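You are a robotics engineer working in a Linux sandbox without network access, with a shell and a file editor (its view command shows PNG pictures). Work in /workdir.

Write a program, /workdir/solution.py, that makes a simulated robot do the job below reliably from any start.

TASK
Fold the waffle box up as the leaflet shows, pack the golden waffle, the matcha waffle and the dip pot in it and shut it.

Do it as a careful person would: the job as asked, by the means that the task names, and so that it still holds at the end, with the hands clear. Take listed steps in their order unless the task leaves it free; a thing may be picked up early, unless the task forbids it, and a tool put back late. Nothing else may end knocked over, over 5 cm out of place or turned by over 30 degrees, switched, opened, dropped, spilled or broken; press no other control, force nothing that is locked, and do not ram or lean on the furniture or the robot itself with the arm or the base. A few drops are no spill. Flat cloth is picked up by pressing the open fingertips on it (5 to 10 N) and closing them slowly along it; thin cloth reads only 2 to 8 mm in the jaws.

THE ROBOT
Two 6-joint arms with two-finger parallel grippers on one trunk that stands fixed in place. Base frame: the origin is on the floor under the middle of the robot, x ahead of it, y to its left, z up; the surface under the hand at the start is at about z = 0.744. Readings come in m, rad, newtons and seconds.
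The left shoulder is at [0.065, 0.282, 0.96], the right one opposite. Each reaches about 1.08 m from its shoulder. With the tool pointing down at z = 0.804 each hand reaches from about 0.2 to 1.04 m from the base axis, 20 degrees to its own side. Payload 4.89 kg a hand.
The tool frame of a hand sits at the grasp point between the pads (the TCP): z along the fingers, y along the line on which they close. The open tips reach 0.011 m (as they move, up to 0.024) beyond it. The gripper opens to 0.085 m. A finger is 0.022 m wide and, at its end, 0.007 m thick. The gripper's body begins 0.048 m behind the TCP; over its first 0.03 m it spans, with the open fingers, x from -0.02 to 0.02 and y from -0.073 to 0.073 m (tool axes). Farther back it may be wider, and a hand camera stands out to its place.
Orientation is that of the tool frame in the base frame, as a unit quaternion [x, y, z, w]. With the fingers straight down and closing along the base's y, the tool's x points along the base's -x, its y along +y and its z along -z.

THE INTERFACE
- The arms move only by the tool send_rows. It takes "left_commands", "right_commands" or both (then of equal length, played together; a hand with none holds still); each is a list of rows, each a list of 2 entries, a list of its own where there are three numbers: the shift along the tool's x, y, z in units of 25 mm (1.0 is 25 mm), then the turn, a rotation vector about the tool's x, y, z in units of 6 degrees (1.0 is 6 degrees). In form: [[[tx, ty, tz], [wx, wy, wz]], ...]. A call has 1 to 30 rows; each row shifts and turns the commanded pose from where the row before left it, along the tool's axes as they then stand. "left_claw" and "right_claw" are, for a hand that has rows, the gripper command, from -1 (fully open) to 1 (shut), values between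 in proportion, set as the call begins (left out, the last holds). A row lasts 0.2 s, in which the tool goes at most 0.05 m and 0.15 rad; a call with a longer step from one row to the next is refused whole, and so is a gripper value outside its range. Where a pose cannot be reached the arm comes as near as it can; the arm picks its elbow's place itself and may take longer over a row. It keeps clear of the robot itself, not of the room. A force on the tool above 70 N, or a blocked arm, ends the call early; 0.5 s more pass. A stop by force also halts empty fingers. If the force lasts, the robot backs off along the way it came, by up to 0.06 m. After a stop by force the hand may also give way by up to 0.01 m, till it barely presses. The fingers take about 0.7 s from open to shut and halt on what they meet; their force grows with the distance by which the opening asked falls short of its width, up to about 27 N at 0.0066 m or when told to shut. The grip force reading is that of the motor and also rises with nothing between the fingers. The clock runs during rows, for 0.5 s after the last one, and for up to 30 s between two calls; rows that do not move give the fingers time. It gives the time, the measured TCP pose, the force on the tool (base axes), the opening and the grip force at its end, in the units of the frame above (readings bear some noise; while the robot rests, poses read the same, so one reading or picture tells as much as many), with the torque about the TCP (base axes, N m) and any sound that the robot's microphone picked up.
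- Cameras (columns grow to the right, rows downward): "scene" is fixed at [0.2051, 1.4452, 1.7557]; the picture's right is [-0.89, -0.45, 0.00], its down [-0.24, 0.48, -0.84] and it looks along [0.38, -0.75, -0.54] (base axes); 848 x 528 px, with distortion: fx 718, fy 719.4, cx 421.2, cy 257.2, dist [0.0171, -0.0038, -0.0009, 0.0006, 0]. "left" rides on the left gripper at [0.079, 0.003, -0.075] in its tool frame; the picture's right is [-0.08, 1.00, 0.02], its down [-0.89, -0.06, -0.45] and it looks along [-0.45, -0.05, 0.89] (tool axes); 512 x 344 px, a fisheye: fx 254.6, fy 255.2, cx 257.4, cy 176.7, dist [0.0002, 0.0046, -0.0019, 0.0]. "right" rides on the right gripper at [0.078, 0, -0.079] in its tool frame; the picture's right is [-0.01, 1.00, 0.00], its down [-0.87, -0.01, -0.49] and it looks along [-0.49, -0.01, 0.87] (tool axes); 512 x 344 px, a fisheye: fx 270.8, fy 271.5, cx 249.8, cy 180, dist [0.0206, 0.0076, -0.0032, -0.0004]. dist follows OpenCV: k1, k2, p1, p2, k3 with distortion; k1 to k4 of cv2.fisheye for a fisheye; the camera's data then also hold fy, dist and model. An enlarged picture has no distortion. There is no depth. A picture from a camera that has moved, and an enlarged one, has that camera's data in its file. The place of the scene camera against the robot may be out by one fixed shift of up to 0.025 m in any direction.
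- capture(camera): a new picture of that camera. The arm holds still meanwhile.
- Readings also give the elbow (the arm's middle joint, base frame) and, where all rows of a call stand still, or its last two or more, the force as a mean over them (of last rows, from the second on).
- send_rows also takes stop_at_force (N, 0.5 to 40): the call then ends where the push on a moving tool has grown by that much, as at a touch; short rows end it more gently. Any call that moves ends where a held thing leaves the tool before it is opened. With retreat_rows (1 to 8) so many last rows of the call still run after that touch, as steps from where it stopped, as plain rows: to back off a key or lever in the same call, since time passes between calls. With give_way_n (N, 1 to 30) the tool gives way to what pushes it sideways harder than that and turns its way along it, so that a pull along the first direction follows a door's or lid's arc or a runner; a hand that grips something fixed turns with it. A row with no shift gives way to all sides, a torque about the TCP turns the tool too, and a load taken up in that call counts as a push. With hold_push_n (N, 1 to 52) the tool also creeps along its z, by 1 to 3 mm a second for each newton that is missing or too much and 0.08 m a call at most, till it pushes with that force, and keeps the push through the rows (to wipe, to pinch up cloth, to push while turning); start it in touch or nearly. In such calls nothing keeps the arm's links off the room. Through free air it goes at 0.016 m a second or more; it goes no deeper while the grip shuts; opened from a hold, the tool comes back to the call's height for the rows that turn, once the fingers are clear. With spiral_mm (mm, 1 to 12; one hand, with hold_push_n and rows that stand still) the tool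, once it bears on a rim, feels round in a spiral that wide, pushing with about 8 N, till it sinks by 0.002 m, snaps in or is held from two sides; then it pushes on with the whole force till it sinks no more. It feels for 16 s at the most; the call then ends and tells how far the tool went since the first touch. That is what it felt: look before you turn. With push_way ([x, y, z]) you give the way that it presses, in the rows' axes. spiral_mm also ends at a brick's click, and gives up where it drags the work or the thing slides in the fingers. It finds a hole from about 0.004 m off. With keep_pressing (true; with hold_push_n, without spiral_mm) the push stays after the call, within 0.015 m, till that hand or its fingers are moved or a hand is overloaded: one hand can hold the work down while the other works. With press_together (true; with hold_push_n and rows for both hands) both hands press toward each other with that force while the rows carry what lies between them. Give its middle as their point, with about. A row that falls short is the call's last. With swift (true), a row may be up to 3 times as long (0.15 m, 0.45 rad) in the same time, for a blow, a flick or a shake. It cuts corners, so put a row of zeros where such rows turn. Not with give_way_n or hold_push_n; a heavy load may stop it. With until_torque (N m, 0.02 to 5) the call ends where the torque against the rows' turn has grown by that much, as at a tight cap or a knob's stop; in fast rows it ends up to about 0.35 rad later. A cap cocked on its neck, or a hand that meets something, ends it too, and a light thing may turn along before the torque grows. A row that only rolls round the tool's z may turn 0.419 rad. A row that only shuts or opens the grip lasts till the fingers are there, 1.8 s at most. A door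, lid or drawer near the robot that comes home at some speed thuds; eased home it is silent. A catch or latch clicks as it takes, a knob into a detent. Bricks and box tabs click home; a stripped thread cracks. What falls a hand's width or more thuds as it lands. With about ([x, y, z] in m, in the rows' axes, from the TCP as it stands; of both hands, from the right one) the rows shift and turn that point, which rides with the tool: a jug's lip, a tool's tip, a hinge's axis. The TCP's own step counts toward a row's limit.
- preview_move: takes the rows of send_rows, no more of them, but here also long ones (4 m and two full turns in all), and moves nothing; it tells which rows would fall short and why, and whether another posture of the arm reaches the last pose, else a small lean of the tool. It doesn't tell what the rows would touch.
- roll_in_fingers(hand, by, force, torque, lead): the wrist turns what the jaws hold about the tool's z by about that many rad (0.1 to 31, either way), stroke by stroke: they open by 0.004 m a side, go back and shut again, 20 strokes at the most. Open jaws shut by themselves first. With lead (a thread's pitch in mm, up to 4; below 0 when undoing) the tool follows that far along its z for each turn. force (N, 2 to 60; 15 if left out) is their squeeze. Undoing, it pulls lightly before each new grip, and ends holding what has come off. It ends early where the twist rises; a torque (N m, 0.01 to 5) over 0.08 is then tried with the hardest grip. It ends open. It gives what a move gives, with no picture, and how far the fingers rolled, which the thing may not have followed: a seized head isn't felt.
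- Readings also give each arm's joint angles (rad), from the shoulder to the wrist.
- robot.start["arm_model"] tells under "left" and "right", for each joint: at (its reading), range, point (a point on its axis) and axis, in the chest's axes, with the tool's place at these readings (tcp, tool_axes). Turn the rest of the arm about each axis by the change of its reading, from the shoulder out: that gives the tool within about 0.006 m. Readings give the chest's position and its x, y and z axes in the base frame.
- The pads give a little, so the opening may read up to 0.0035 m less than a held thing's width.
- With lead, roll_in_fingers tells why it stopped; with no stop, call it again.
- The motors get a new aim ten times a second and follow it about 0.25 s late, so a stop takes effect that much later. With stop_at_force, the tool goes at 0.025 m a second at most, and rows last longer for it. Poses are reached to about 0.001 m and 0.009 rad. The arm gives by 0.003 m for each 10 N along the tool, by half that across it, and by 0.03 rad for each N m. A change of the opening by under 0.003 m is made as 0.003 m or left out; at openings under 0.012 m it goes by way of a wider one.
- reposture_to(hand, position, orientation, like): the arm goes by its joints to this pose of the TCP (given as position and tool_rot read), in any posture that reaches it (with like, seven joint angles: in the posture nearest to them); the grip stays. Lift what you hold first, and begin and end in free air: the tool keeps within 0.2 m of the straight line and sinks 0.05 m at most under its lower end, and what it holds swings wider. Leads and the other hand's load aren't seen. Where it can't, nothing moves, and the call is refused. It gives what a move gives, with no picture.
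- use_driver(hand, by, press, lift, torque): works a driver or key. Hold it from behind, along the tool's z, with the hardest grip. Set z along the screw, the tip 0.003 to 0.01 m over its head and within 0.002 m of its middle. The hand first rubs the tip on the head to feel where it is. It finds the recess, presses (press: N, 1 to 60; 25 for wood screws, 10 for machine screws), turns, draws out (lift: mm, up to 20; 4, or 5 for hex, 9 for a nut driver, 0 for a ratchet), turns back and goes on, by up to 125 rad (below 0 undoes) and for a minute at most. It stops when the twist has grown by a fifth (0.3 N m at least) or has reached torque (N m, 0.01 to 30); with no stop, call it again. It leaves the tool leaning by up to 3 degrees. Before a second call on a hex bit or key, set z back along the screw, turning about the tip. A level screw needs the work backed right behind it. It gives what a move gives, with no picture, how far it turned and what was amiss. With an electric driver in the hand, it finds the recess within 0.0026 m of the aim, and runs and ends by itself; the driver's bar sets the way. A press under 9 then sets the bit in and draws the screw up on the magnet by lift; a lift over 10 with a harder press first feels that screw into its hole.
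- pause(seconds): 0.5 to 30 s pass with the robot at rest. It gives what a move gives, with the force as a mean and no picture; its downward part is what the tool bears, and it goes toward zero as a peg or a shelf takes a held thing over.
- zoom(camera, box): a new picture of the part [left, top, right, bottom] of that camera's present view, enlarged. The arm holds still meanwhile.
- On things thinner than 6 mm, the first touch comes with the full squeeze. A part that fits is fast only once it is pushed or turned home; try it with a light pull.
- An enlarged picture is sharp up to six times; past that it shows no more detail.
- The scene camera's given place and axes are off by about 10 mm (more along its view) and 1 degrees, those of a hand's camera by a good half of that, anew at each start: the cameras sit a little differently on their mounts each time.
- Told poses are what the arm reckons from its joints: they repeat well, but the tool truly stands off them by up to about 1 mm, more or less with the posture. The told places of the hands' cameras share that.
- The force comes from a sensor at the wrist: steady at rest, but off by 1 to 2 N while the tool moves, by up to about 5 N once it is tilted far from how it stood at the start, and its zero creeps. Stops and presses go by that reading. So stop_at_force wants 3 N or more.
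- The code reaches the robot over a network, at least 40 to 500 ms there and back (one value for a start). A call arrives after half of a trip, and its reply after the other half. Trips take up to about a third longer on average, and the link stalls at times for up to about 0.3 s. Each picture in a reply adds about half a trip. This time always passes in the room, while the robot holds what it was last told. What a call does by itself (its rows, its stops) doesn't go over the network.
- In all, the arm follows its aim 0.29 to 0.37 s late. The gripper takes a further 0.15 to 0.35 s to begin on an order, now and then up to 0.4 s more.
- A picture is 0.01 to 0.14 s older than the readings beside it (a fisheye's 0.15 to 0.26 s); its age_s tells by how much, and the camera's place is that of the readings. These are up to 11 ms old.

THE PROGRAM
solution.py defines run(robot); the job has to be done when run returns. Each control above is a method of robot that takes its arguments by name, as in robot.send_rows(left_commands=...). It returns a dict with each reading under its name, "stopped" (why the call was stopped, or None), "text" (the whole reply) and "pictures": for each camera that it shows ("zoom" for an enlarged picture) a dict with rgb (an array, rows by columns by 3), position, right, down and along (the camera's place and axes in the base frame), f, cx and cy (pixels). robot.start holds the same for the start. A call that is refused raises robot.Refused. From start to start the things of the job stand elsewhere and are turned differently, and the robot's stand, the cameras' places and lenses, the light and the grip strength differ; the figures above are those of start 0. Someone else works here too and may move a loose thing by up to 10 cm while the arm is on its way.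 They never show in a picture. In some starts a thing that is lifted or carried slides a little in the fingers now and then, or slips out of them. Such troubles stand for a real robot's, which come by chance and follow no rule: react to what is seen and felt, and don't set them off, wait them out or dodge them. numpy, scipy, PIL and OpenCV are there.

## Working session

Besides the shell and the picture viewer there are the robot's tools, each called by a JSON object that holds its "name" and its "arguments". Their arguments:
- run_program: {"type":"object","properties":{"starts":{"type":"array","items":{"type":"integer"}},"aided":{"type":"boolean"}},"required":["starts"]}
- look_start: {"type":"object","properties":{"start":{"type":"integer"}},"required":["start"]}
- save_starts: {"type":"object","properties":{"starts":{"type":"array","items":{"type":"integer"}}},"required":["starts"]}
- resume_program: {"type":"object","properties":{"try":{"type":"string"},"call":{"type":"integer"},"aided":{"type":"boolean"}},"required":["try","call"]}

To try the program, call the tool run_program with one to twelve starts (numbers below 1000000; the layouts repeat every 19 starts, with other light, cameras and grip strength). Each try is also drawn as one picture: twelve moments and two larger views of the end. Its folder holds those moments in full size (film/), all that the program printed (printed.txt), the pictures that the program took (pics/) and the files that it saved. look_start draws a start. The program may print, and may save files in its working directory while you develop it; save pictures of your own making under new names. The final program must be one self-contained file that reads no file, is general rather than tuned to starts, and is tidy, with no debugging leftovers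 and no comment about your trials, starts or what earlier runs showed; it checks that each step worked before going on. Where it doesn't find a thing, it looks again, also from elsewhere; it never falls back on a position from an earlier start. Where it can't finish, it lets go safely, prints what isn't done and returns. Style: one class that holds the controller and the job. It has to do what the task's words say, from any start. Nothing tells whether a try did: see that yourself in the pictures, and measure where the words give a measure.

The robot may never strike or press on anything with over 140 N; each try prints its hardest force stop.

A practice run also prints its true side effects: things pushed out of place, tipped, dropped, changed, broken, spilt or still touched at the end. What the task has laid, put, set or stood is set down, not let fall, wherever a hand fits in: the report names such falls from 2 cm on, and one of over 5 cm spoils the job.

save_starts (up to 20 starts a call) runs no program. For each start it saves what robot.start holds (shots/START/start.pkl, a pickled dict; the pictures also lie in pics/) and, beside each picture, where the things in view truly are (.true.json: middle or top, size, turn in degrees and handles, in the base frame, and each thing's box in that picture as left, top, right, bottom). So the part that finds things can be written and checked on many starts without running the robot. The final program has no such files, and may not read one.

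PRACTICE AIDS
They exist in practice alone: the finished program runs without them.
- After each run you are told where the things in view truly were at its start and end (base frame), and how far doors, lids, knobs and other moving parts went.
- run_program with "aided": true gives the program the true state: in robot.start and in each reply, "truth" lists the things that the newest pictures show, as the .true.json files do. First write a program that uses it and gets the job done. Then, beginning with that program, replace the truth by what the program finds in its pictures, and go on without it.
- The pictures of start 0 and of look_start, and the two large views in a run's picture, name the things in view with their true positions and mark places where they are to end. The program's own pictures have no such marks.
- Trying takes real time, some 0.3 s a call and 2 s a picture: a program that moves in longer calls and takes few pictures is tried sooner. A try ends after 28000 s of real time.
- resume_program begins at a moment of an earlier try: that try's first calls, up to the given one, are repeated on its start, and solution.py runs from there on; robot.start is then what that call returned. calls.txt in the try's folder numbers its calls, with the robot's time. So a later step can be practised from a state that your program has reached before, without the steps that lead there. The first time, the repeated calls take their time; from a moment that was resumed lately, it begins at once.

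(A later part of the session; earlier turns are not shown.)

```bash
cd /workdir && cat src/f_pack.py
```

```text
    # ------------------------------------------------------------------ packing

    def grasps(self, food, frame, slack=24, rise=35, off_middle=0):
        """The poses on a food that lies in this frame, by hand, grip and spin; those that score above 0 will do."""
        width, spins = food.size[1], range(0, 360, 15 if food.name == 'dip pot' else 180)
        grips = [tool(vec(off_middle, 0, 3 + 8 * cos(lean) + 11 * sin(lean) + abs(sin(cant)) * (width / 2 + 7)),
                      turn(X, cant) @ turn(Y, lean) @ turn(Z, roll) @ DOWN, Z * (tip_length(width) - 8))
                 for lean, cant, roll in GRIPS]
        frames = np.array([[rigid(up * Z) @ frame @ level(vec(0, 0, 0, spin)) for up in (0, rise)] for spin in spins])
        poses = frames @ np.array(grips)[:, None, None]
        rooms = np.reshape([self.room_for(arm_shape(hand, poses, width + slack), self.card_blocks()[1:], 0)
                            for hand in HANDS], (2, len(GRIPS), len(spins), 2)).min(3)
        rows = np.reshape([stances(hand, np.concatenate(poses[:, :, 0])) for hand in HANDS], (*rooms.shape, 7))
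        return SimpleNamespace(poses=poses[:, :, 0], frames=frames[:, 0], stances=rows, rise=rise, width=width + slack,
                               scores=rooms + 20 * np.sign(rooms - 2) - abs(GRIPS) @ vec((0.2,), (0.5,), (0,)))

    def best_grip(self, picks, puts):
        """The score of the best grip that does for both ends with little turning between them, and those ends."""
        change = picks.stances[:, :, :, None] - puts.stances[:, :, None]
        scores = np.minimum(picks.scores[:, :, :, None], puts.scores[:, :, None])
        scores -= np.maximum(scores, 0) * np.tanh(0.8 * norm(change[..., 3:6], axis=-1) + abs(change[..., 6]) / 1000)
        scores *= 1 - 0.2 * self.retries * np.random.default_rng(self.retries).random(scores.shape)
        hand, grip, *spins = np.unravel_index(scores.argmax(), scores.shape)
        return scores.max(), *(SimpleNamespace(hand=HANDS[hand], pose=end.poses[grip, spin], frame=end.frames[spin],
                                               rise=end.rise, width=end.width) for end, spin in zip((picks, puts), spins))

    def free_frames(self, food):
        """Frames on bare table in which the food could be set down, in easy reach."""
        blocks = self.room_blocks()[1:] + self.card_blocks() + self.food_blocks()
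        spots = self.table_top(70)[4:, 1:4].reshape(-1, 3)
        spots = spots[np.min([block_gaps(spots + up * Z, blocks) for up in (0, 60, 120)], 0) > 80]
        spots = sorted(spots, key=lambda spot: max(norm(spot - ARM_BASE * MIRROR[hand]) for hand in HANDS))
        return [level(np.r_[spot, yaw]) for spot in spots[:7] for yaw in range(0, 180, 180 if food.name == 'dip pot' else 30)]

    def grip_force(self, hand, count=4):
        readings = []
        for _ in range(count):
            self.pause(0.5)
            readings.append(self.reply[hand + '_grasp_force'])
        return np.mean(readings)

    def creep_up(self, hand, widest, force):
        """Shut the jaws in small steps till they bear on a food with this force; jaws that aim past it crush it."""
        for opening in np.arange(widest, widest - 9.5, -0.3):
            self.set_grip(hand, opening + 3.6)  # the jaws make a small change only by way of a wider opening
            self.set_grip(hand, opening)
            if self.grip_force(hand, 1) > 0.15 and self.grip_force(hand) > force:
                return opening
        raise RuntimeError('the jaws find nothing')

    def grip_gently(self, hand, food):
        """Just touch the pot. Tighten on a waffle by the jaws' least step, but only while they bear on it."""
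        pot = food.name == 'dip pot'
        food.size[1] = self.creep_up(hand, food.size[1] + 1.5, 1 if pot else 0.55) + 1
        for enough in () if pot else (1.2, 0.6, 0.6):
            self.set_grip(hand, self.grip[hand] - 3.1)
            force = self.grip_force(hand)
            self.note('squeezed %.1f N' % force)  #dbg
            if force > enough:
                break
            if force < 0.55:  # the waffle has given way
                food.size[1] = self.creep_up(hand, self.grip[hand], 0.55) + 1
        self.note('touch at %.1f, squeeze %.1f, %.1f N' % (food.size[1] - 1, food.size[1] - 1 - self.grip[hand], self.reply[hand + '_grasp_force']))  #dbg

    def feel_food(self, hand, food):
        if self.grip_force(hand) < 0.3:
            raise RuntimeError(f'the {food.name} has slipped out')

    def ease(self, hand, pose):
        """Go toward a pose slowly enough not to dent a food that is in the way. Tells whether the hand got there."""
        for _ in range(6):
            before = self.pose(hand)
            if not self.move({hand: [pose]}, step=1, stop_at_force=3.5):
                return True
            if norm((self.pose(hand) - before)[:3, 3]) < 2:
                break
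        return False

    def lower(self, hand, pose):
        if not self.ease(hand, pose):
            raise RuntimeError(f'something is under the {hand} hand')

    def take_hold(self, food, pick):
        hand = pick.hand
        self.park(OTHER[hand])
        self.travel(hand, rigid(pick.rise * Z) @ pick.pose, pick.width)
        if food.name not in self.packed:
            shift = self.food_shift(hand, food, pick.frame)
            if shift is None or norm(shift) > 8 + 4 * self.retries:
                raise RuntimeError(f'the {food.name} has moved')
        self.lower(hand, pick.pose)
        self.grip_gently(hand, food)

    def drag(self, food, pick, shift):
        """Take hold of a food and shift it where it lies."""
        self.take_hold(food, pick)
        self.ease(pick.hand, rigid(shift) @ pick.pose)
        self.set_grip(pick.hand, pick.width)
        self.nudge(pick.hand, pick.rise * Z)

    def set_down(self, put, shift=0):
        """Lower the food from above its place, less its shift in the fingers, and let go of it."""
        pose = rigid(1.5 * Z - shift) @ put.pose
        self.move({put.hand: [rigid(put.rise * Z) @ pose]})
        self.ease(put.hand, pose)
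        landed = self.pose(put.hand)[2, 3] < pose[2, 3] + 10
        if landed:
            self.set_grip(put.hand, self.carried.size[1] + 8)
            self.carried = None
        self.move({put.hand: [rigid(put.rise * Z) @ pose]}, step=10)
        if not landed:
            raise RuntimeError('something is in the way of the food')

    def carry(self, food, pick, put):
        """Take a food from one place to another. If that goes wrong, put it back."""
        hand = pick.hand
        self.take_hold(food, pick)
        self.carried = SimpleNamespace(size=food.size, pose=inv(pick.pose) @ pick.frame)
        try:
            self.nudge(hand, pick.rise * Z, step=8)
            self.feel_food(hand, food)
            self.travel(hand, rigid(put.rise * Z) @ put.pose)
            self.feel_food(hand, food)
            shift = None if food.name == 'dip pot' else self.food_shift(hand, food, self.pose(hand) @ self.carried.pose)
            slid = 0 if shift is None else shift @ put.frame[:3, 0]
            self.set_down(put, put.frame[:3, 0] * slid * (abs(slid) > 6))
        finally:
            if self.carried and self.grip_force(hand) > 0.3:
                self.travel(hand, rigid(pick.rise * Z) @ pick.pose)
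                self.set_down(pick)
            self.carried = None

    def turn_waffle(self, food):
        """Push or rake one end of a waffle round the other with a fingertip, so that a hand can take it."""
        def handiness(frame):
            return max(self.grasps(food, frame, off_middle=off).scores.max() - off / 2 for off in (0, 30))

        things = self.room_blocks()[1:] + self.food_blocks()
        outline = vec(*product((-0.5, 0, 0.5), (-0.5, 0.5), (0, 1))) * food.size
        ways, before = [], handiness(level(food.place))
        for end, side, angle in product((-1, 1), (-1, 1), (25, 45, 60, 75)):
            pivot, spot = -45 * end * X, vec(end * (food.size[0] / 2 - 13), side * food.size[1] / 2, 0)
            frames = [level(food.place) @ tool(pivot, turn(Z, -end * side * part), pivot) for part in np.linspace(0, angle, 5)]
            swept = np.concatenate([apply(frame, outline) for frame in frames[1:]])
            gain = handiness(frames[-1]) - before
            if gain < 0 or block_gaps(swept, things).min() < 8 or apply(inv(level(self.corner)), swept)[:, 0].min() < 15:
                continue
            frames = np.array(frames)
            points, normals = frames[:, :3, 3] + frames[:, :3, :3] @ spot, side * frames[:, :3, 1]
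            for hand, swing, tilt, roll in product(HANDS, range(-165, 181, 15), (0, 25, 40, 55), (0, 180)):
                rotation = turn(Z, heading(normals[2]) + swing) @ turn(Y, tilt) @ turn(Z, roll) @ DOWN
                low = 4 + tilt / 8
                overreach = (WAFFLE_HEIGHT - low) * np.maximum(normals @ rotation[:, 2], 0) / cos(tilt)
                poses = [fingertip(points[k] + (gap + overreach[k]) * normals[k] + (up + 11 * sin(tilt)) * Z, normals[k], rotation)
                         for k, gap, up in ((0, 0, 40), (0, 8 - tilt / 6, low), *product(range(1, 5), (0,), (low,)), (4, 0, 40))]
                shape = arm_shape(hand, poses, 0)
                if self.room_for(shape, [], 0).min() > 0:
                    ways.append(SimpleNamespace(hand=hand, poses=poses, shape=shape, swept=swept,
                                                cost=tilt / 10 + 3 * abs(sin(swing)) - gain))
                    ways[-1].turned = frames[-1], (angle, swing, tilt)  #dbg
        if not ways:
            raise RuntimeError(f'no hand reaches the {food.name}')
        ways = sorted(ways, key=lambda way: way.cost)[:30]

        def planner(_):
            card = self.card_blocks()
            for way in ways:
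                way.room = min(self.room_for(way.shape, card, 0).min(), block_gaps(way.swept, card).min() - 8)
                way.score = way.room + 15 * np.sign(way.room) - (way.cost - ways[0].cost) / 2
            return max(ways, key=lambda way: way.score)

        way = self.make_room(planner)
        self.note('turn %s room %.0f cost %.0f' % (way.hand, way.room, way.cost - before), way.turned[1])  #dbg
        self.turned = way.turned[0]  #dbg
        self.park(OTHER[way.hand])
        self.travel(way.hand, way.poses[0], 0)
        self.lower(way.hand, way.poses[1])
        self.move({way.hand: way.poses[2:-1]}, step=3, stop_at_force=5)
        self.log('turned', way.hand)  #dbg
        self.nudge(way.hand, 35 * Z)

    def bring_in_reach(self, food):
        """Slide the box out of the way, or draw a waffle nearer by its end, or else turn it."""
        def planner(_):
            room = max(self.grasps(food, level(food.place), off_middle=off).scores.max() - off / 3 for off in offsets)
            return SimpleNamespace(score=room, room=room)

        offsets = (0,) if food.name == 'dip pot' else (0, 30)
        with suppress(RuntimeError):
            self.make_room(planner)
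        if food.name == 'dip pot' or self.grasps(food, level(food.place)).scores.max() > 0:
            return
        picks = self.grasps(food, level(food.place), off_middle=30)
        score, pick, _ = self.best_grip(picks, picks)
        if score < 0:
            return self.turn_waffle(food)
        draws = [rigid(turn(Z, bearing) @ vec(60, 0, 2)) for bearing in range(0, 360, 30)]
        draw = max(draws, key=lambda draw: min(
            self.grasps(food, draw @ level(food.place), off_middle=30).scores.flat[picks.scores.argmax()] + 15,
            self.grasps(food, draw @ level(food.place)).scores.max()))
        self.note('draw', pick.hand, '%.0f' % score, draw[:2, 3])  #dbg
        self.drag(food, pick, draw[:3, 3])
        food.place[:2] += draw[:2, 3]

    def slot(self, food):
        """The frame in the box in which a food is set down, beside those that are packed."""
        across = 20
        if self.packed:
            edge = min(self.far * other.place[0] - other.size[1] / 2 for other in self.packed.values())
            if food.name == 'dip pot':
                across = max(edge - food.size[1] / 2 - 6, (edge - PACKING_SPAN - 1) / 2)
            else:
                across = min(edge - food.size[1] / 2 - 20, -21)
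        return self.box @ level(vec(self.far * across, 2, 3, 90))

    def pack(self, name):
        """Set a food down in the box; first turn it or move it on the table if no one grip does for that."""
        self.let_go()
        for _ in range(6):
            food = self.find_food(name)
            if self.lies_in_box(food):
                food.place[2] += 3
                if name == 'dip pot' or abs(cos(food.place[3] - self.place[3])) < 0.5:
                    return self.find_packed(self.nearest(food.place[:3]), name)
            picks, puts = self.grasps(food, level(food.place)), self.grasps(food, self.slot(food), 2, 70)
            score, pick, put = self.best_grip(picks, puts)
            self.note('direct %s %.0f pick %.0f put %.0f' % (pick.hand, score, picks.scores.max(), puts.scores.max()))  #dbg
            if picks.scores.max() < 0:
                self.bring_in_reach(food)
                continue
            goal = puts
            for stage in [self.grasps(food, frame) for frame in self.free_frames(food) if score < 15]:
                staged = 0.7 * min(self.best_grip(picks, stage)[0], 0.7 * self.best_grip(stage, puts)[0])
                if staged > score:
                    score, goal = staged, stage
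            if score < 0:
                break
            _, pick, put = self.best_grip(picks, goal)
            self.note('stage %s %.0f' % (pick.hand, score)) if goal is not puts else 0  #dbg
            self.carry(food, pick, put)
            food.place = np.r_[put.frame[:3, 3], heading(put.frame[:, 0])]
            if goal is puts:
                return self.find_packed(put.hand, name)
        raise RuntimeError(f"the {name} can't be brought to the box")

    def lies_in_box(self, food):
        return abs(apply(inv(self.box), food.place[:3])).max() < 75

    def find_packed(self, hand, name):
        """Make sure by sight that a food lies on the box's floor, and note where."""
        self.inspect(hand)
        views = []
        for distance in (240, 290, 200):
            views.append(self.look(hand, apply(self.box, vec(*product((-70, 0, 70), (-55, 0, 55), (10,)))), distance, views))
            food = self.spot_food(views[-1], name, 3)
            if food and self.lies_in_box(food):
                self.note('packed', food.size, self.food_error(name, level(food.place)))  #dbg
                food.size = (self.foods.pop(name, None) or self.packed[name]).size
                food.place = np.r_[apply(inv(self.box), food.place[:3]), food.place[3] - self.place[3]]
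                self.note('  at', food.place)  #dbg
                self.packed[name] = food
                return food
        raise RuntimeError(f'the {name} is not in the box')

    def push_aside(self, name):
        """Push a waffle in the box to the far side, to make room for what comes next."""
        food = self.packed[name]
        start = self.far * food.place[0] - food.size[1] / 2 - 7 - 27 * abs(cos(food.place[3]))
        end = PACKING_SPAN - 2 - sum(other.size[1] for other in self.packed.values())
        rows = [(-80.5 - edge, up, 0) for edge, up in ((start, 75), (start, 5.5), (end, 5.5), (end - 6, 5.5), (end - 6, 75))]
        ways = self.strokes(self.near + ' side', rows, 0, rolls=(0, 180), shifts=(-self.far * food.place[1],), leans=(0,))
        for way in ways:
            way.width = 40
        way = self.rank(ways, self.card_blocks())[0]
        if self.retries or way.room < 2:
            way = self.team_up(ways, ON_WALL)
        else:
            self.park(OTHER[way.hand])
        self.travel(way.hand, self.box @ way.poses[0], way.width)
        self.lower(way.hand, self.box @ way.poses[1])
        self.ease(way.hand, self.box @ way.poses[2])
        self.log('pushed', way.hand)  #dbg
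        self.nudge(way.hand, -6 * self.far * X)
        self.nudge(way.hand, 70 * Z)
        food.place[0] = self.far * (end + food.size[1] / 2)
        food = self.find_packed(way.hand, name)
        if self.far * food.place[0] - food.size[1] / 2 < end - 4:
            raise RuntimeError(f'the {name} leaves no room')

    def draw_in(self, name):
        """If the pot lies where the lid's wing is to come down, draw it toward the waffles."""
        def excess(food):
            return abs(food.place[0]) + food.size[1] / 2 - PACKING_SPAN

        food, allowed = self.packed[name], 2 + 3 * self.retries
        if excess(food) > allowed:
            picks = self.grasps(food, self.box @ level(food.place), 12, 70)
            _, pick, _ = self.best_grip(picks, picks)
            self.drag(food, pick, (excess(food) + 2) * self.far * self.box[:3, 0] + Z)
            if excess(self.find_packed(pick.hand, name)) > allowed:
                raise RuntimeError(f'the {name} is in the way of the lid')

    # ------------------------------------------------------------------ shutting

    def raise_lid(self, names):
        """Lift the open lid till its creases keep it high enough for a hand to get behind it."""
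        wall, lid = self.angles['back wall'], self.angles['lid']
        if wall + lid > 55:
            return
        arc = [(out, max(up, 8), tilt) for out, up, tilt in scooping((53.2, 125), [(wall - 6, lid), (66, lid + 8), (90, 35)])]
        away = [(arc[0][0] + 70, arc[0][1], 55), (arc[0][0] + 80, arc[0][1] + 40, 45)]
        way = self.team_up(self.strokes('back wall', away + arc[::-3], 75), ON_WALL, **dict(zip(names, (90, 35))))
        self.enter(way, away[1], 75)
        self.angles.update(zip(names, (50, 15)))
        self.sweep(way, away[:1] + arc, 75, step=20)
        self.pause(10)
        self.sweep(way, arc[::-1] + away, 75, step=20)
        self.check(way.hand, 'back wall', 26, 'lid')

    def shut(self, names):
        """With the open hand astride the back corner, bring the lid down; tuck the flap in with the other."""
        def astride(lid):
            return 1.8, 44.2, 90 - lid + np.degrees(np.arcsin(12 * sin(lid) / 75))

        def tucking(way, lid, flap):
            out, up = chain((153, 180), (53.2, 90), (142.9, 90 - lid), (28, 90 - lid - flap), (1.5, 180 - lid - flap))
            normal = vec(-cos(lid + flap), 0, sin(lid + flap))
            return way.frame @ fingertip(vec(out, 0, up), normal, turn(Y, 45) @ way.grip)

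        def is_shut():
            return self.angles['back wall'] + self.angles['lid'] > 172

        if is_shut():
            return
        under = [(190, 60, 62), (112.4, 26.6, 62), (75.2, 46.2, 60), (30.2, 50.7, 58)]
        ways = self.strokes('back wall', [*under, *map(astride, (35, 60, 90)), (20, 100, 9)], 75)
        for way in ways:
            way.partners = self.strokes('front wall', [(55, 125, 45), (24, 66, 45), (60, 110, 45)], 0, (0, 180), hands=[OTHER[way.hand]])
            for partner in way.partners:
                partner.poses[1:1] = [tucking(partner, 68, 40), tucking(partner, 76, 122)]
        rear = self.team_up(ways, ON_WALL, **dict(zip(names, (90, 55))))
        front = rear.partner
        self.enter(rear, under[0], 75)
        self.angles.update(zip(names, (90, 55)))
        self.sweep(rear, [*under[1:], *map(astride, (35, 45, 55))], 75, step=15)
        self.log('55', front.hand)  #dbg
        if self.force(front.hand)[2] < ON_WALL.force / 3:
            raise RuntimeError('the box has slipped away')
        self.holder = None
        self.lift_off(front.hand, 12)
        self.nudge(front.hand, -50 * Y)
        self.travel(front.hand, self.box @ front.poses[0])
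        self.sweep(rear, [astride(68)], 75)
        self.log('68', rear.hand)  #dbg
        self.run_path(front.hand, [tucking(front, 68, flap) for flap in (40, 55, 70, 90, 108)], step=8)
        # The finger follows the flap down to the wall's top, and stays there till the flap is well inside.
        lids, flap = [68, *range(68, 84)], 122 + 5 * self.retries
        guiding = [rigid(-2.5 * max(lid - 79, 0) * Y) @ tucking(front, min(lid, 76), flap) for lid in lids]
        stopped = self.move({front.hand: self.box @ guiding, rear.hand: self.box @ stroke(rear, map(astride, lids), 75)})
        self.log('in', front.hand)  #dbg
        self.log('in', rear.hand)  #dbg
        if stopped:
            raise RuntimeError(f'the arms stopped: {stopped}')
        self.run_path(front.hand, front.poses[-2:], step=15)
        self.sweep(rear, map(astride, range(84, 92)), 75, stop_at_force=12)
        self.angles.update(zip(names, (89, 91, 88)))
        self.pause(20)
        self.log('held', rear.hand)  #dbg
        self.nudge(rear.hand, vec(0, 6, 10), step=2)
        self.sweep(rear, [(20, 100, 9)], 75)
        self.pause(5)
        self.inspect(rear.hand, 'back wall', 'lid')
        self.note('CHECK lid', self.true_angles())  #dbg
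        if not is_shut():
            raise RuntimeError('the lid stands open')
```

```bash
cd /workdir && cat src/b_motion.py && cat src/g_run.py && cat dev/x14.py dev/x15.py dev/x5.py && cat build.sh resume.sh
```

```text
    # ------------------------------------------------------------------ moving

    def pose(self, hand):
        rotation = Rotation.from_quat(self.reply[hand + '_tool_rot']).as_matrix()
        return rigid(1000 * np.array(self.reply[hand + '_position']), rotation)

    def width(self, hand):
        return 1000 * self.reply[hand + '_gripper_width']

    def force(self, hand):
        """The force on the tool since it was last in free air, in the box's axes."""
        return (self.reply[hand + '_ft_force'] - self.tare[hand]) @ self.box[:3, :3]

    def spot(self, hand, spot=TIP):
        """Where a spot of the tool is, in the box frame."""
        return apply(inv(self.box) @ self.pose(hand), spot)

    def move(self, paths, step=40, grip=None, wait=1, resumes=2, **options):
        """Take the hands together through their lists of poses. Returns why they stopped, if so.

        They go on after the jaws have lost touch with something, or after a jolt to the hand that holds the box.
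        """
        self.grip.update(grip or {})
        tracks = {hand: [self.aim[hand]] for hand in paths}
        for goals in zip(*paths.values()):
            legs = [inv(track[-1]) @ goal for track, goal in zip(tracks.values(), goals)]
            legs = [(leg[:3, 3], Rotation.from_matrix(leg[:3, :3]).as_rotvec()) for leg in legs]
            count = 1 + int(max(max(norm(shift) / step, norm(spin) / 0.14) for shift, spin in legs))
            for track, (shift, spin) in zip(tracks.values(), legs):
                track += [track[-1] @ rigid(shift * t, Rotation.from_rotvec(spin * t).as_matrix())
                          for t in np.arange(1, count + 1) / count]
        for track in tracks.values():
            track += track[-1:] * wait
        for first in range(0, len(track) - 1, 30):
            call = dict(options)
            for hand in tracks:
                part = tracks[hand][first:first + 31]
                rows = [inv(a) @ b for a, b in zip(part, part[1:])]
                call[hand + '_commands'] = [
                    [np.round(row[:3, 3] / 25, 7).tolist(),
                     np.round(Rotation.from_matrix(row[:3, :3]).as_rotvec(degrees=True) / 6, 7).tolist()]
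                    for row in rows]
                if first == 0 and hand in (grip or {}):
                    call[hand + '_claw'] = float(np.clip(1 - 2 * grip[hand] / OPEN, -1, 1))
            try:
                self.reply = self.robot.send_rows(**call)
            except self.robot.Refused as refusal:
                return str(refusal)
            self.clicks += self.reply['text'].partition('heard:')[2].partition('\n')[0].count('click')
            self.heard_log()  #dbg
            stopped = self.reply['stopped'] or ('out of reach' if 'short by' in self.reply['text'] else None)
            for hand in tracks:
                self.aim[hand] = self.pose(hand) if stopped else tracks[hand][first:first + 31][-1]
            if stopped:
                [self.log('stop', hand) for hand in HANDS if 'limit' in stopped]  #dbg
                self.keep_holding(paths)
                jolted = self.holder and self.holder.hand not in paths and f'({self.holder.hand} hand)' in stopped
                if not resumes or not (jolted or 'left the tool' in stopped):
                    return stopped
                done = first + np.argmin([norm(pose - self.aim[hand]) for pose in track[first:first + 31]])
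                rest = {hand: track[done:] for hand, track in tracks.items()}
                return self.move(rest, step, grip, 0, resumes - 1, **options)
        return None

    def keep_holding(self, moving):
        """A stop also ends the push of the hand that holds the box down; take that up again."""
        if self.holder and self.holder.hand not in moving:
            hand = self.holder.hand
            if self.force(hand)[2] < self.holder.hold.force / 2:
                goal, self.aim[hand] = self.aim[hand], self.pose(hand)
                self.move({hand: [goal]}, step=4)

    def run_path(self, hand, path, width=None, **options):
        """Take one hand through poses in the box frame."""
        grip = None if width is None else {hand: width}
        stopped = self.move({hand: [self.box @ pose for pose in path]}, grip=grip, **options)
        if stopped:
            raise RuntimeError(f'the {hand} arm stopped: {stopped}')

    def nudge(self, hand, shift, **options):
        self.run_path(hand, [rigid(shift) @ inv(self.box) @ self.aim[hand]], **options)

    def set_grip(self, hand, width):
        self.move({hand: [self.aim[hand]]}, grip={hand: width}, wait=2 if abs(width - self.grip[hand]) < 30 else 4)

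    @contextmanager
    def pinching(self, hand):
        """Shut the jaws on card, and open them again whatever happens."""
        width = self.grip[hand]
        self.set_grip(hand, 0)
        try:
            yield
        finally:
            self.set_grip(hand, width)

    def pause(self, seconds):
        self.reply = self.robot.pause(seconds=seconds)

    def leaflet_sheet(self):
        """The pose of the leaflet's middle, with x up the sheet and z out of its face."""
        return level(self.leaflet) @ rigid(0, turn(Y, -LEAFLET_SLOPE)) @ rigid(X * LEAFLET_LENGTH / 2)

    def room_blocks(self):
        """Table, leaflet, counter and its shelf; until these are found, all as low as the leaflet."""
        if self.leaflet is None:
            return [(rigid((1300, 0, self.place[2])), vec(1000, 3000, LEAFLET_LENGTH * sin(LEAFLET_SLOPE)))]
        return [(rigid((0, 0, self.place[2] - 500)), vec(3000, 3000, 500)),
                (self.leaflet_sheet(), vec(LEAFLET_LENGTH, LEAFLET_WIDTH, 0) / 2 + 6),
                (level(self.corner) @ rigid((0, -500, 0)), vec(3000, 500, 370)),
                (level(self.corner) @ rigid((0, -500, 350)), vec(3000, 600, 28))]

    def card_blocks(self, **changes):
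        poses = panel_poses(self.box, {**self.angles, **changes})
        return [(poses[name] @ rigid((panel.corners.min(0) + panel.corners.max(0)) / 2),
                 np.ptp(panel.corners, axis=0) / 2 + 1.5 * Z) for name, panel in PANELS.items()]

    def food_blocks(self):
        """The foods, but for the one that is being worked on."""
        return [(frame @ level(food.place) @ rigid(Z * food.size[2] / 2), food.size / 2)
                for frame, foods in ((np.eye(4), self.foods), (self.box, self.packed))
                for name, food in foods.items() if name != self.subject]

    def shape(self, hand):
        return arm_shape(hand, self.pose(hand), self.width(hand))

    @staticmethod
    def clearance(shape, blocks, other=None, skip=0):
        """Room to spare at each pose of an arm, not counting its first balls (skip)."""
        gaps = (block_gaps(shape.centres[:, skip:], blocks) - shape.radii[skip:]).min(1)
        if other is not None:
            gaps = np.minimum(gaps, 0.6 * arm_gaps(shape, other))
        return np.minimum(gaps, shape.spare)

    def route(self, hand, goal, width):
        """Poses on a free way to the goal, with any food kept level, and the most by which they lack clearance."""
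        start, end, rest = stances(hand, np.array([self.aim[hand], goal, self.rest_pose(hand)]))
        blocks = self.room_blocks() + self.card_blocks() + self.food_blocks()
        other = self.shape(OTHER[hand])
        random, spread = np.random.default_rng(self.retries), vec(60, 60, 40, 0.25, 0.25, 0, 30)

        def raised(stance, height):
            return np.r_[stance[:2], max(stance[2], self.place[2] + height), stance[3:]]

        def ways():
            for height in (0, 120, 180, 250, 320):
                yield start, raised(start, height), raised(end, height), end
                for aside, share in product((0, 50, 100, 150) if self.carried else (), (0.75, 0.5, 0.25)):
                    via = start + share * (end - start) + np.r_[turn(Z, self.corner[3]) @ X * aside, 0, 0, 0, 0]
                    yield start, raised(via, height), raised(end, height), end
            for _ in range(100):
                via = random.normal(random.dirichlet((1, 1, 1)) @ np.array([start, end, rest]), spread)
                heights = random.uniform(60, 280, 3)
                yield start, raised(start, heights[0]), raised(via, heights[1]), raised(end, heights[2]), end
            for _ in range(200):
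                k = random.integers(1, len(best.way) - 1)
                yield *best.way[:k], raised(random.normal(best.way[k], spread / 3), 60), *best.way[k + 1:]

        best = None
        for way in ways():
            rows = [start]
            for a, b in zip(way, way[1:]):
                steps = norm(b[:3] - a[:3]) / 38, norm(b[3:6] - a[3:6]) / 0.12, abs(b[6] - a[6]) / 7
                if max(steps) > 0:
                    rows += [*np.linspace(a, b, int(max(steps)) + 2)[1:], b]
            poses, load = stance_poses(hand, np.array(rows)), []
            if self.carried:
                held, half = self.carried.pose, np.ptp(self.carried.size[:2]) / 2
                load = [(*apply(held, vec((-half, 0, 12), (half, 0, 12))), 30, 3)]
                poses[:, :3, :3] = [turn(Z, yaw) @ held[:3, :3].T for yaw in heading((poses @ held)[:, :3, 0])]
            gaps = self.clearance(arm_shape(hand, poses, width, load), blocks, other)
            count = np.arange(len(gaps))
            wanted = np.minimum(15, np.minimum(gaps[0] + 2 * count, gaps[-1] + 2 * count[::-1]))
            lack = norm(np.maximum(wanted - gaps, 0), 8)
            if self.carried and apply(inv(level(self.corner)), poses[:, :3, 3])[:, 0].min() < 25:
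                lack += 5
            if best is None or lack < best.lack:
                best = SimpleNamespace(way=way, poses=poses, lack=lack)
            if lack < 2:
                break
        return best.poses, best.lack

    def travel(self, hand, goal, width=None):
        """Go through free air to a pose in the base frame."""
        width = self.grip[hand] if width is None else width
        if width < self.grip[hand]:
            self.set_grip(hand, width)
        poses, lack = self.route(hand, goal, width)
        self.note('travel', hand, len(poses), 'lack %.1f' % lack) if lack > 2 else 0  #dbg
        if lack > 11:
            raise RuntimeError(f'the {hand} arm has no free way')
        stopped = self.move({hand: poses}, 20 if self.carried else 40, {hand: width}, wait=2)
        if stopped:
            raise RuntimeError(f'the {hand} arm stopped: {stopped}')
        miss = self.pose(hand) - goal
        if norm(miss[:3, 3]) > 1.5 or norm(miss[:3, :3]) > 0.018:
            self.note('resync', hand, miss[:3, 3], '%.3f' % norm(miss[:3, :3]))  #dbg
            self.aim[hand] = self.pose(hand)
            self.move({hand: [goal]}, wait=2)
        self.tare[hand] = np.array(self.reply[hand + '_ft_force'])

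    def rest_pose(self, hand):
        """A pose near the arm's base, swung as far from the box as the room allows."""
        base = ARM_BASE * MIRROR[hand]
        poses = []
        for swing in range(50 if hand == 'left' or self.corner is not None else 0, -30, -10):
            rotation = turn(Z, heading(self.place[:3] - base) - swing * MIRROR[hand][1])
            poses.append(rigid(base + rotation @ vec(420, 0, REST_HEIGHT - base[2]), rotation @ DOWN))
        gaps = self.clearance(arm_shape(hand, poses, OPEN), self.room_blocks())
        return poses[np.argmax(np.minimum(gaps, 60))]

    def park(self, hand):
        goal = self.rest_pose(hand)
        if norm(self.aim[hand][:3, 3] - goal[:3, 3]) > 30:
            self.travel(hand, goal)


    # ------------------------------------------------------------------ the job

    def back_off(self):
        """Take both hands away from the work, the one that holds the box last."""
        for hand in HANDS:
            if not self.holder or hand != self.holder.hand:
                with suppress(RuntimeError):
                    if self.spot(hand)[2] < 110:
                        self.lift_off(hand)
                with suppress(RuntimeError):
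                    self.park(hand)
        self.let_go()

    def attempt(self, step, subject, *arguments):
        """Do a step; if it goes wrong, back off, see how things stand and try again."""
        self.subject = subject
        for self.retries in range(4):
            self.note('STEP', step.__name__, subject)  #dbg
            try:
                if self.retries:
                    self.back_off()
                    self.park('right')
                    self.inspect('left', *(name for name in np.ravel(subject) if name in PANELS))
                return step(subject, *arguments)
            except RuntimeError as error:
                self.note('TROUBLE', error)  #dbg
                trouble = error
        raise trouble

    def steps(self):
        """The leaflet's folds in its order, then the packing and the lid."""
        near, far = self.near, OTHER[self.near]
        sides = sorted((near + ' side', far + ' side'),
                       key=lambda name: -min(15, self.pair(self.lifts(name), ON_FLOOR, {name: 151}, -40).score))
        return [*((self.fold_up, name, ON_FLOOR, 151, 12) for name in sides),
                *((self.fold_ear, f'{side} {end} ear') for end in ('back', 'front') for side in (far, near)),
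                (self.break_wall, FRONT, [(15, 7, 15), (72, 12, 15)], (33, 3, 8)),
                (self.roll_front, FRONT),
                (self.break_wall, BACK, [(15, 5, 12), (66, 5, 15), (90, 25, 15)], (30, 5, 12)),
                *((self.fold_up, side + ' wing', ON_LID, 161, 6) for side in (near, far)),
                (self.fold_up, 'flap', ON_LID),
                *((step, name) for name in FOODS[:2] for step in (self.pack, self.push_aside)),
                (self.pack, FOODS[2]),
                (self.draw_in, FOODS[2]),
                (self.raise_lid, BACK),
                (self.shut, BACK)]

    def run(self):
        """Do the job and leave the hands clear; tell what isn't done, if anything."""
        undone = None
        try:
            self.survey()
            undone = self.steps()
            while undone:
                self.attempt(*undone[0])
                del undone[0]
        except RuntimeError as error:
            words = [f"{step.__name__.replace('_', ' ')} ({', '.join(np.ravel(subject))})" for step, subject, *_ in undone or ()]
            print(f"Gave up because {error}. Not done: {'; '.join(words) or 'the whole job'}.")
        with suppress(RuntimeError):
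            self.back_off()


def run(robot):
    WaffleBoxJob(robot).run()
def trial(s):
    global VERBOSE; VERBOSE = False
    survey = s.survey
    def marked():
        survey()
        s.slack = min(norm(s.place[:2] - ROOMS_[k][0][:2]) + abs(wrap(s.place[3] - ROOMS_[k][0][3])) for k in (0, 1, 4, 9)) < 12
        s.note('slack', s.slack)
    WaffleBoxJob.survey = lambda _: marked()
    sweep = WaffleBoxJob.sweep
    def split(s, way, rows, width=0, **o):
        rows = list(rows)
        if len(rows) != 25: return sweep(s, way, rows, width, **o)
        for k in range(0, 25, 2): sweep(s, way, rows[k:k + 2], width, **o); s.log('H', s.holder.hand)
    WaffleBoxJob.sweep = split
    s.run()
def trial(s):
    global VERBOSE; VERBOSE = True
    s.carried = None; s.subject = 'left back ear'
    rp = WaffleBoxJob.run_path
    def run_path(s, hand, path, width=None, **o):
        if o.get('stop_at_force') != 15: return rp(s, hand, path, width, **o)
        s.note('R', np.round(path[3][:3, :3].T * 100).tolist())
        for a, b in zip(path, path[1:]):
            for t in (.5, 1):
                p = b.copy(); p[:3, 3] = a[:3, 3] * (1 - t) + b[:3, 3] * t
                try: rp(s, hand, [p], width, **o)
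                except RuntimeError:
                    s.log('STOP', hand); s.log('H', OTHER[hand]); s.view('left'); s.view('right'); v = s.view('scene')
                    p = project(v.lens, v.eye, apply(s.box, np.array([[-80, 90, 30.]])))[0]
                    s.robot.zoom(camera='scene', box=[int(p[0]-70), int(p[1]-45), int(p[0]+70), int(p[1]+45)])
                    raise
                s.log('e', hand)
        raise RuntimeError('end')
    WaffleBoxJob.run_path = run_path
    s.fold_ear('left back ear')
def trial(s):
    s.run()
#!/bin/bash
cd /workdir
if [ "$1" = final ]; then cat src/[a-z]_*.py | grep -v '#dbg$' > solution.py
else cat src/[a-z]_*.py src/dbg.py "$@" > solution.py; fi
python3 -m py_compile solution.py
#!/bin/bash
# usage: resume.sh run view dev/file.py ; prints the call to resume from
cd /workdir; python3 tmp/embed.py $1 $2 && ./build.sh tmp/state.py "${@:3}"
```

```bash
cd /workdir && cat src/d_plan.py && sed -n 1,140p src/a_model.py
```

```text
    # ------------------------------------------------------------------ sharing out the work

    @staticmethod
    def strokes(name, rows, width, rolls=(90, -90), shifts=(0,), hands=HANDS, leans=(0, -12, 12, -25, 25)):
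        """The ways in which a hand can make a stroke across this panel's crease."""
        crease = level(np.r_[PANELS[name].hinge[:2], 0, heading(PANELS[name].out)])
        ways = [SimpleNamespace(hand=hand, frame=crease @ rigid(shift * Y), width=width, cost=abs(lean) / 3,
                                grip=turn(X, lean) @ turn(Z, roll) @ DOWN)
                for hand, roll, lean, shift in product(hands, rolls, leans, shifts)]
        for way in ways:
            way.poses = stroke(way, rows, width)
        return ways

    def room_for(self, shape, card, skip):
        """Room at each pose of an arm whose first balls (skip) may touch the card; 25 is plenty."""
        table, *room = self.room_blocks()
        gaps = [self.clearance(shape, room), 2 * self.clearance(shape, self.food_blocks()),
                3 * self.clearance(shape, [table], skip=6), 3 * self.clearance(shape, card, skip=skip)]
        return np.minimum(np.min(gaps, 0), 25)

    def rank(self, ways, card):
        """The ways, the best first. A way may have partners, one of which the other hand is to take."""
        for way in ways:
            way.shape = arm_shape(way.hand, self.box @ np.array(way.poses), way.width)
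            way.room = self.room_for(way.shape, card, 12).min()
            if hasattr(way, 'partners'):
                way.partner = self.rank(way.partners, card)[0]
                way.room = min(way.room, way.partner.room, 2 * arm_gaps(way.shape, way.partner.shape).min())
        return sorted(ways, key=lambda way: way.cost - way.room)

    def held_angles(self, hold):
        """The angles that change when the box is held down so: held by its lid, the tray tips up."""
        tipped = max(self.angles['floor'], self.angles['back wall'] + self.angles['lid'] - 3)
        return {'floor': min(tipped, 55), 'back wall': -3, 'lid': 0} if hold is ON_LID else {}

    def pair(self, ways, hold, folded, least):
        """The best way together with a pose in which the other hand holds the box, and their score."""
        held = self.held_angles(hold)
        stages = [self.card_blocks(**held, **dict(zip(folded, angles)))
                  for angles in np.linspace([self.angles[name] for name in folded], list(folded.values()), 6)]
        still = [blocks[0] for blocks in zip(*stages) if (blocks[0][0] == blocks[-1][0]).all()]
        swept = [block for blocks in zip(*stages) if (blocks[0][0] != blocks[-1][0]).any() for block in blocks]
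        ways = self.rank(ways, still)
        best = SimpleNamespace(score=least, room=-np.inf)
        for hand in OTHER[ways[0].hand], ways[0].hand:
            own = [way for way in ways if way.hand != hand and way.room - way.cost + 5 > best.score]
            if not own:
                continue
            poses = np.array([inv(self.box) @ self.pose(hand)] + [rigid(spot) @ pose for spot in hold.spots for pose in HOLDS])
            tips = poses[:, :3, 3] + TIP[2] * poses[:, :3, 2]
            shape = arm_shape(hand, self.box @ poses, 0)
            room = self.room_for(shape, still + swept, 6)
            costs = norm(tips - hold.spots.mean(0), axis=1) / 30 + 4 * (1 + poses[:, 2, 2])
            costs += self.retries * np.random.default_rng(self.retries).random(len(poses)) * 9
            costs[0] = -5 if self.holder and self.holder.hand == hand and self.holder.hold is hold else np.inf
            for way in own:
                off_line = abs(apply(inv(way.frame), tips)[:, 1]) / 4 if hold is ON_LID else 0
                total = costs + way.cost + off_line
                hopeful = np.flatnonzero(np.minimum(room, way.room) - total > best.score)
                if len(hopeful):
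                    gaps = arm_gaps(SimpleNamespace(centres=shape.centres[hopeful], radii=shape.radii), way.shape)
                    gaps = np.minimum(np.minimum(gaps, room[hopeful]), way.room)
                    scores = gaps - total[hopeful] - 2 * np.maximum(10 - gaps, 0)
                    k = scores.argmax()
                    if scores[k] > best.score:
                        best = SimpleNamespace(score=scores[k], room=gaps[k], way=way,
                                               hold=poses[hopeful[k]] if hopeful[k] else None)
                        best.why = way.room, room[hopeful[k]], hopeful[k]  #dbg
        return best

    def team_up(self, ways, hold, **folded):
        """Choose a way, and hold the box down with the other hand, clear of it and of the folded card."""
        plan = self.make_room(lambda least: self.pair(ways, hold, folded, least))
        self.note('team %s room %.0f cost %.0f hold %d' % (plan.way.hand, plan.room, plan.way.cost, plan.hold is not None), *(['(%.0f %.0f %d)' % plan.why] if plan.room < 15 else []))  #dbg
        hand = plan.way.hand
        if plan.hold is None:
            self.bear_down(OTHER[hand], hold.force)
        else:
            self.let_go()
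            self.park(hand)
            self.hold_down(OTHER[hand], plan.hold, hold)
            self.find_held_box(hand)
        return plan.way

    def find_held_box(self, hand):
        before = self.box
        self.inspect(hand)
        if abs(apply(self.box - before, PANELS['floor'].corners)).max() > 20:
            self.let_go()
            raise RuntimeError('the box has moved')

    def hold_down(self, hand, pose, hold):
        """Come down on card that the shut fingers touch in this pose, and push on it."""
        offset = vec(0, -35, 125) if hold is ON_LID else 65 * Z
        self.travel(hand, self.box @ rigid(offset) @ pose, 0)
        self.holder = SimpleNamespace(hand=hand, hold=hold, free={name: self.angles[name] for name in BACK[:2]})
        self.angles.update(self.held_angles(hold))
        self.run_path(hand, [rigid(6 * unit(offset)) @ pose], stop_at_force=7)
        outward = unit((self.aim[hand][:3, 3] - ARM_BASE * MIRROR[hand]) * (1, 1, 0)) @ self.box[:3, :3]
        self.run_path(hand, [pose, rigid(-(1.5 + hold.force / 4) * (Z + 0.18 * outward)) @ pose], step=4)
        self.bear_down(hand, hold.force)

    def bear_down(self, hand, force):
        """Bring a hand's push to this force, straight down."""
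        for _ in range(4):
            excess = self.force(hand) - force * Z
            if norm(excess) > 3 and excess[2] > -0.8 * force:
                self.nudge(hand, excess / 3.1)
        self.log('press', hand)  #dbg
        if self.force(hand)[2] < force / 2:
            raise RuntimeError(f'the {hand} hand finds nothing to press on')

    def lift_off(self, hand, height=80):
        """Ease a hand's push and raise it, as far as the room allows."""
        self.move({hand: [rigid(self.pose(hand)[:3, 3] + 3 * Z, self.aim[hand][:3, :3])]}, step=8, wait=0)
        poses = np.array([rigid(up * Z) @ self.aim[hand] for up in np.linspace(0, height, 9)])
        gaps = self.clearance(arm_shape(hand, poses, self.width(hand)), self.room_blocks()[1:])
        self.move({hand: poses[np.cumprod(gaps >= min(gaps[0], 0)) > 0][-1:]})

    def let_go(self):
        """Take away the hand that holds the box, and leave the tray standing flat."""
        if self.holder:
            hand = self.holder.hand
            self.park(OTHER[hand])
            if self.holder.hold is ON_LID:
                self.angles.update(self.holder.free)
            self.holder = None
            self.lift_off(hand)
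        if self.angles['floor'] > 4:
            self.lower_tray()

    def lower_tray(self):
        """A tray that was tipped up may stay so, balanced by the lid; push its floor down."""
        rows = [(-30, 150, 12), (-50, 52 * np.tan(np.radians(self.angles['floor'])), 12)]
        way = self.rank(self.strokes('back wall', rows, 0, rolls=(0, 180)), self.card_blocks())[0]
        self.note('tray %s room %.0f cost %.0f' % (way.hand, way.room, way.cost), self.box_error())  #dbg
        self.park(OTHER[way.hand])
        self.enter(way, rows[0])
        self.move({way.hand: [self.box @ pose for pose in stroke(way, [rows[1], (-52, 8, 12)])]}, stop_at_force=8)
        self.log('tray', way.hand)  #dbg
        self.angles['floor'] = 0
        self.sweep(way, rows[:1])
        self.inspect(way.hand)

    def awkwardness(self, place):
        """Grows as a place of the box lies far from an arm, askew to the table or near the counter."""
        reach = max(norm(apply(level(place), 60 * Y) - ARM_BASE * MIRROR[hand]) for hand in HANDS)
        along = apply(inv(level(self.corner)) @ level(place), 65 * Y)[1]
        return reach / 15 + abs(wrap(place[3] - self.corner[3], 180)) / 10 + max(0, 720 - along) / 25

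    def other_places(self):
        """Places along the table's edge that the box can be slid to, the handiest first."""
        outline = vec(*product((-0.5, 0, 0.5), (-0.5, 0.5), (0, 1)))
        things = [apply(level(food.place), outline * food.size) for food in self.foods.values()]
        things = np.concatenate(things + [apply(level(self.leaflet), np.linspace(-Y, Y, 12) * LEAFLET_WIDTH / 2)])
        card = self.card_blocks()

        def gap(place):
            return block_gaps(apply(self.box @ inv(level(place)), things), card).min()

        borne, margins = np.r_[PANELS['floor'].corners, [200 * Y]], vec(18, 18, 18, 18, 45)
        places, least = [], min(12, gap(self.place) - 2)
        for along, skew in product(range(300, 1000, 40), (-24, -12, 0, 12, 24)):
            yaw = skew + 90 - 90 * self.far
            middle = apply(level(self.corner), vec((margins - borne @ turn(Z, yaw)[0]).max(), along, 0))
            place = np.r_[middle[:2], self.place[2], self.place[3] + wrap(self.corner[3] + yaw - self.place[3])]
            if gap(place) > 35 and min(map(gap, np.linspace(self.place, place, 9))) > least:
                places.append(place)
        return sorted(places, key=self.awkwardness)

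    def make_room(self, planner):
        """The planner's best plan. If it is cramped here and less so elsewhere, slide the box there first."""
        present, goal = planner(-40).score, None
        handles = [name for name in (self.near + ' side', OTHER[self.near] + ' side') if self.angles[name] > 70]
        if handles:
            here, holder, best = self.place, self.holder, present - self.awkwardness(self.place) + 7
            self.holder = None
            for self.place in self.other_places():
                least = max(best + self.awkwardness(self.place), min(present, 18), -40)
                score = planner(least).score if least < 24 else least
                if score > least:
                    best, goal = score - self.awkwardness(self.place), self.place
            self.place, self.holder = here, holder
        if goal is not None:
            self.note('move by', goal - self.place, 'from %.0f' % present)  #dbg
            self.slide_box(handles[0], goal)
        plan = planner(-40)
        if plan.room < 0:
            raise RuntimeError('the hands have no room for it')
        return plan

    def slide_box(self, side, goal):
        """Pinch a standing side and slide the box to another place."""
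        self.let_go()
        start = self.place.copy()
        moves = [inv(self.box) @ level(place) for place in np.linspace(start, goal, 8)]
        ways = self.strokes(side, [(1, 85, 0), (1, 34 if self.packed else 28, 0)], 0, shifts=(0, -30, 30))
        for way in ways:
            way.poses += [move @ way.poses[1] for move in moves]
        way = self.rank(ways, [])[0]
        self.note('slide %s room %.0f cost %.0f' % (way.hand, way.room, way.cost))  #dbg
        if way.room < 0:
            raise RuntimeError('no hand can slide the box')
        self.park(OTHER[way.hand])
        self.find_held_box(way.hand)
        self.travel(way.hand, self.box @ way.poses[0], 40)
        self.run_path(way.hand, [way.poses[1]], stop_at_force=5)
        with self.pinching(way.hand):
            self.run_path(way.hand, way.poses[2:], step=12)
        self.place += goal - start
        self.nudge(way.hand, 60 * Z)
        self.find_held_box(way.hand)
"""Fold a card waffle box, pack two waffles and a dip pot in it and shut it.

Lengths are in mm, angles in degrees and forces in N. Poses are 4 x 4 matrices. A place is
(x, y, z, yaw). The box frame has its origin on the table under the middle of the box's floor,
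with y toward the lid and z up.
"""
from contextlib import contextmanager, suppress
from itertools import product
from types import SimpleNamespace

import cv2
import numpy as np
from numpy.linalg import inv, norm
from scipy.optimize import least_squares
from scipy.spatial.transform import Rotation

X, Y, Z = np.eye(3)
DOWN = np.diag([-1.0, 1.0, -1.0])
HANDS = ('left', 'right')
OTHER = {'left': 'right', 'right': 'left'}
MIRROR = {'left': np.array([1.0, -1.0, 1.0]), 'right': np.ones(3)}
ARM_BASE = np.array([60.0, -420.0, 960.0])  # of the right arm; the left one is its mirror image
TIP = np.array([0.0, 0.0, 24.2])  # middle of the shut fingertips, in the tool frame
OPEN = 85.0
TABLE_GUESS = 744.0
REST_HEIGHT = 1160.0  # a hand at this height is above the leaflet and the counter
LEAFLET_WIDTH, LEAFLET_LENGTH, LEAFLET_SLOPE = 420.0, 304.0, 60.0
FOODS = ('golden waffle', 'matcha waffle', 'dip pot')
POT_HEIGHT, WAFFLE_HEIGHT = 24.0, 21.0
RIM_HEIGHTS = dict(zip(FOODS, (8.0, 8.0, POT_HEIGHT)))  # where each food is widest
PACKING_SPAN = 80.0  # the lid's wings come down this far to either side of the box's middle
FRONT, BACK = ('front wall', 'wall top', 'inner wall'), ('back wall', 'lid', 'flap')
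ROLLED = (89.5, 81, 98)  # the front's angles once its tabs are home
# Where a finger may hold the box down, and how hard.
ON_FLOOR = SimpleNamespace(spots=np.array([*product((-25, 0, 25), (-35, 0, 35), (3,))]), force=50)
ON_LID = SimpleNamespace(spots=np.array([*product((-25, 0, 25), (175, 200, 220), (3,))]), force=50)
ON_WALL = SimpleNamespace(spots=np.array([*product((-50, 0, 50), (-75,), (56.5,))]), force=20)
GRIPS = np.array([*product(range(0, 51, 10), (0, -4, 4), (0, 180))])  # lean, cant and roll of a hand on a food
FLAT_FOCUS, FLAT_MIDDLE = 200, np.array([300, 200])  # pixels, of a hand's view without distortion


def cos(angle):
    return np.cos(np.radians(angle))


def sin(angle):
    return np.sin(np.radians(angle))


def vec(*values):
    return np.array(values, float)


def unit(v):
    return v / norm(v, axis=-1, keepdims=True)


def heading(v):
    return np.degrees(np.arctan2(v[..., 1], v[..., 0]))


def wrap(angle, period=360):
    return (angle + period / 2) % period - period / 2


def turn(axis, angle):
    return cv2.Rodrigues(axis * (np.radians(angle) / norm(axis)))[0]


def rigid(position, rotation=np.eye(3)):
    pose = np.eye(4)
    pose[:3, :3], pose[:3, 3] = rotation, position
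    return pose


def level(place):
    return rigid(place[:3], turn(Z, place[3]))


def apply(pose, points):
    return points @ pose[:3, :3].T + pose[:3, 3]


def tool(point, rotation, spot=TIP):
    """The tool pose that puts this spot of the tool at the point."""
    return rigid(point - rotation @ spot, rotation)


def tip_length(width):
    """How far the fingertips reach beyond the TCP at this opening."""
    return np.sqrt(57.5 ** 2 - (width / 2 - 5.7) ** 2) - 33


def fingertip(point, normal, rotation):
    """The pose in which the shut fingers just touch a face with this normal, over the point."""
    return tool(point + normal * (abs(normal @ rotation[:, :2]) @ (11, 7)), rotation)


def working_spot(way, width):
    """The lowest point of the shut fingers' middle, or of the outer pad when they are open."""
    return np.r_[np.clip(-20 * way.grip[2, :2], -1, 1) * (11, 7), tip_length(width)] + way.grip[0] * width / 2


def stroke(way, rows, width=0):
    """Tool poses for rows of (distance outside a crease, height, outward tilt of the hand)."""
    return [way.frame @ tool(vec(out, 0, up), turn(Y, tilt) @ way.grip, working_spot(way, width))
            for out, up, tilt in rows]


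def chain(*links):
    """(distance outside a crease, height) at the end of links of (length, angle) from it."""
    return sum((length * vec(cos(angle), sin(angle)) for length, angle in links), vec(0, 1.5))


def lifting(depth, angle, preload=4.5):
    """The stroke row that keeps a pad pressed on the edge of a panel of this depth, at this angle."""
    radius = depth - np.interp(angle, (55, 80, 105), (preload, 4.5, 10))
    return *chain((radius, angle), (1.5, angle - 90), (np.interp(angle, (0, 90), (0.8, 1.3)), -90)), 6


def scooping(lengths, bends):
    """Stroke rows that keep a fingertip under the end of a chain of panels as it bends through these angles."""
    steps = np.cumsum(np.concatenate([np.linspace(a, b, 7) for a, b in zip(bends, bends[1:])]), axis=1)
    return [(*chain(*zip(lengths, angles), (1.5, angles[-1] - 90)), 55) for angles in steps]


def blank_panels():
    """Each panel's parent and its outline on the flat blank; the first edge is its crease.

    The floor and the back wall both take their angles from the table, about the crease between them.
    From a floor that is tipped up, the back wall may slope down to a lid that lies flat.
    """
    def both(*half):
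        return [(-half[0][0], half[0][1]), *half, *[(-x, y) for x, y in half[:0:-1]]]

    panels = {
        'floor': (None, both((91.5, 76.5), (91.5, -76.5))),
        'front wall': ('floor', both((92.6, -76.5), (92.6, -129.6))),
        'wall top': ('front wall', both((92.6, -129.6), (92.6, -136.3))),
        'inner wall': ('wall top', both((88.5, -136.3), (85.5, -187.7), (67, -187.7), (65, -190.8),
```

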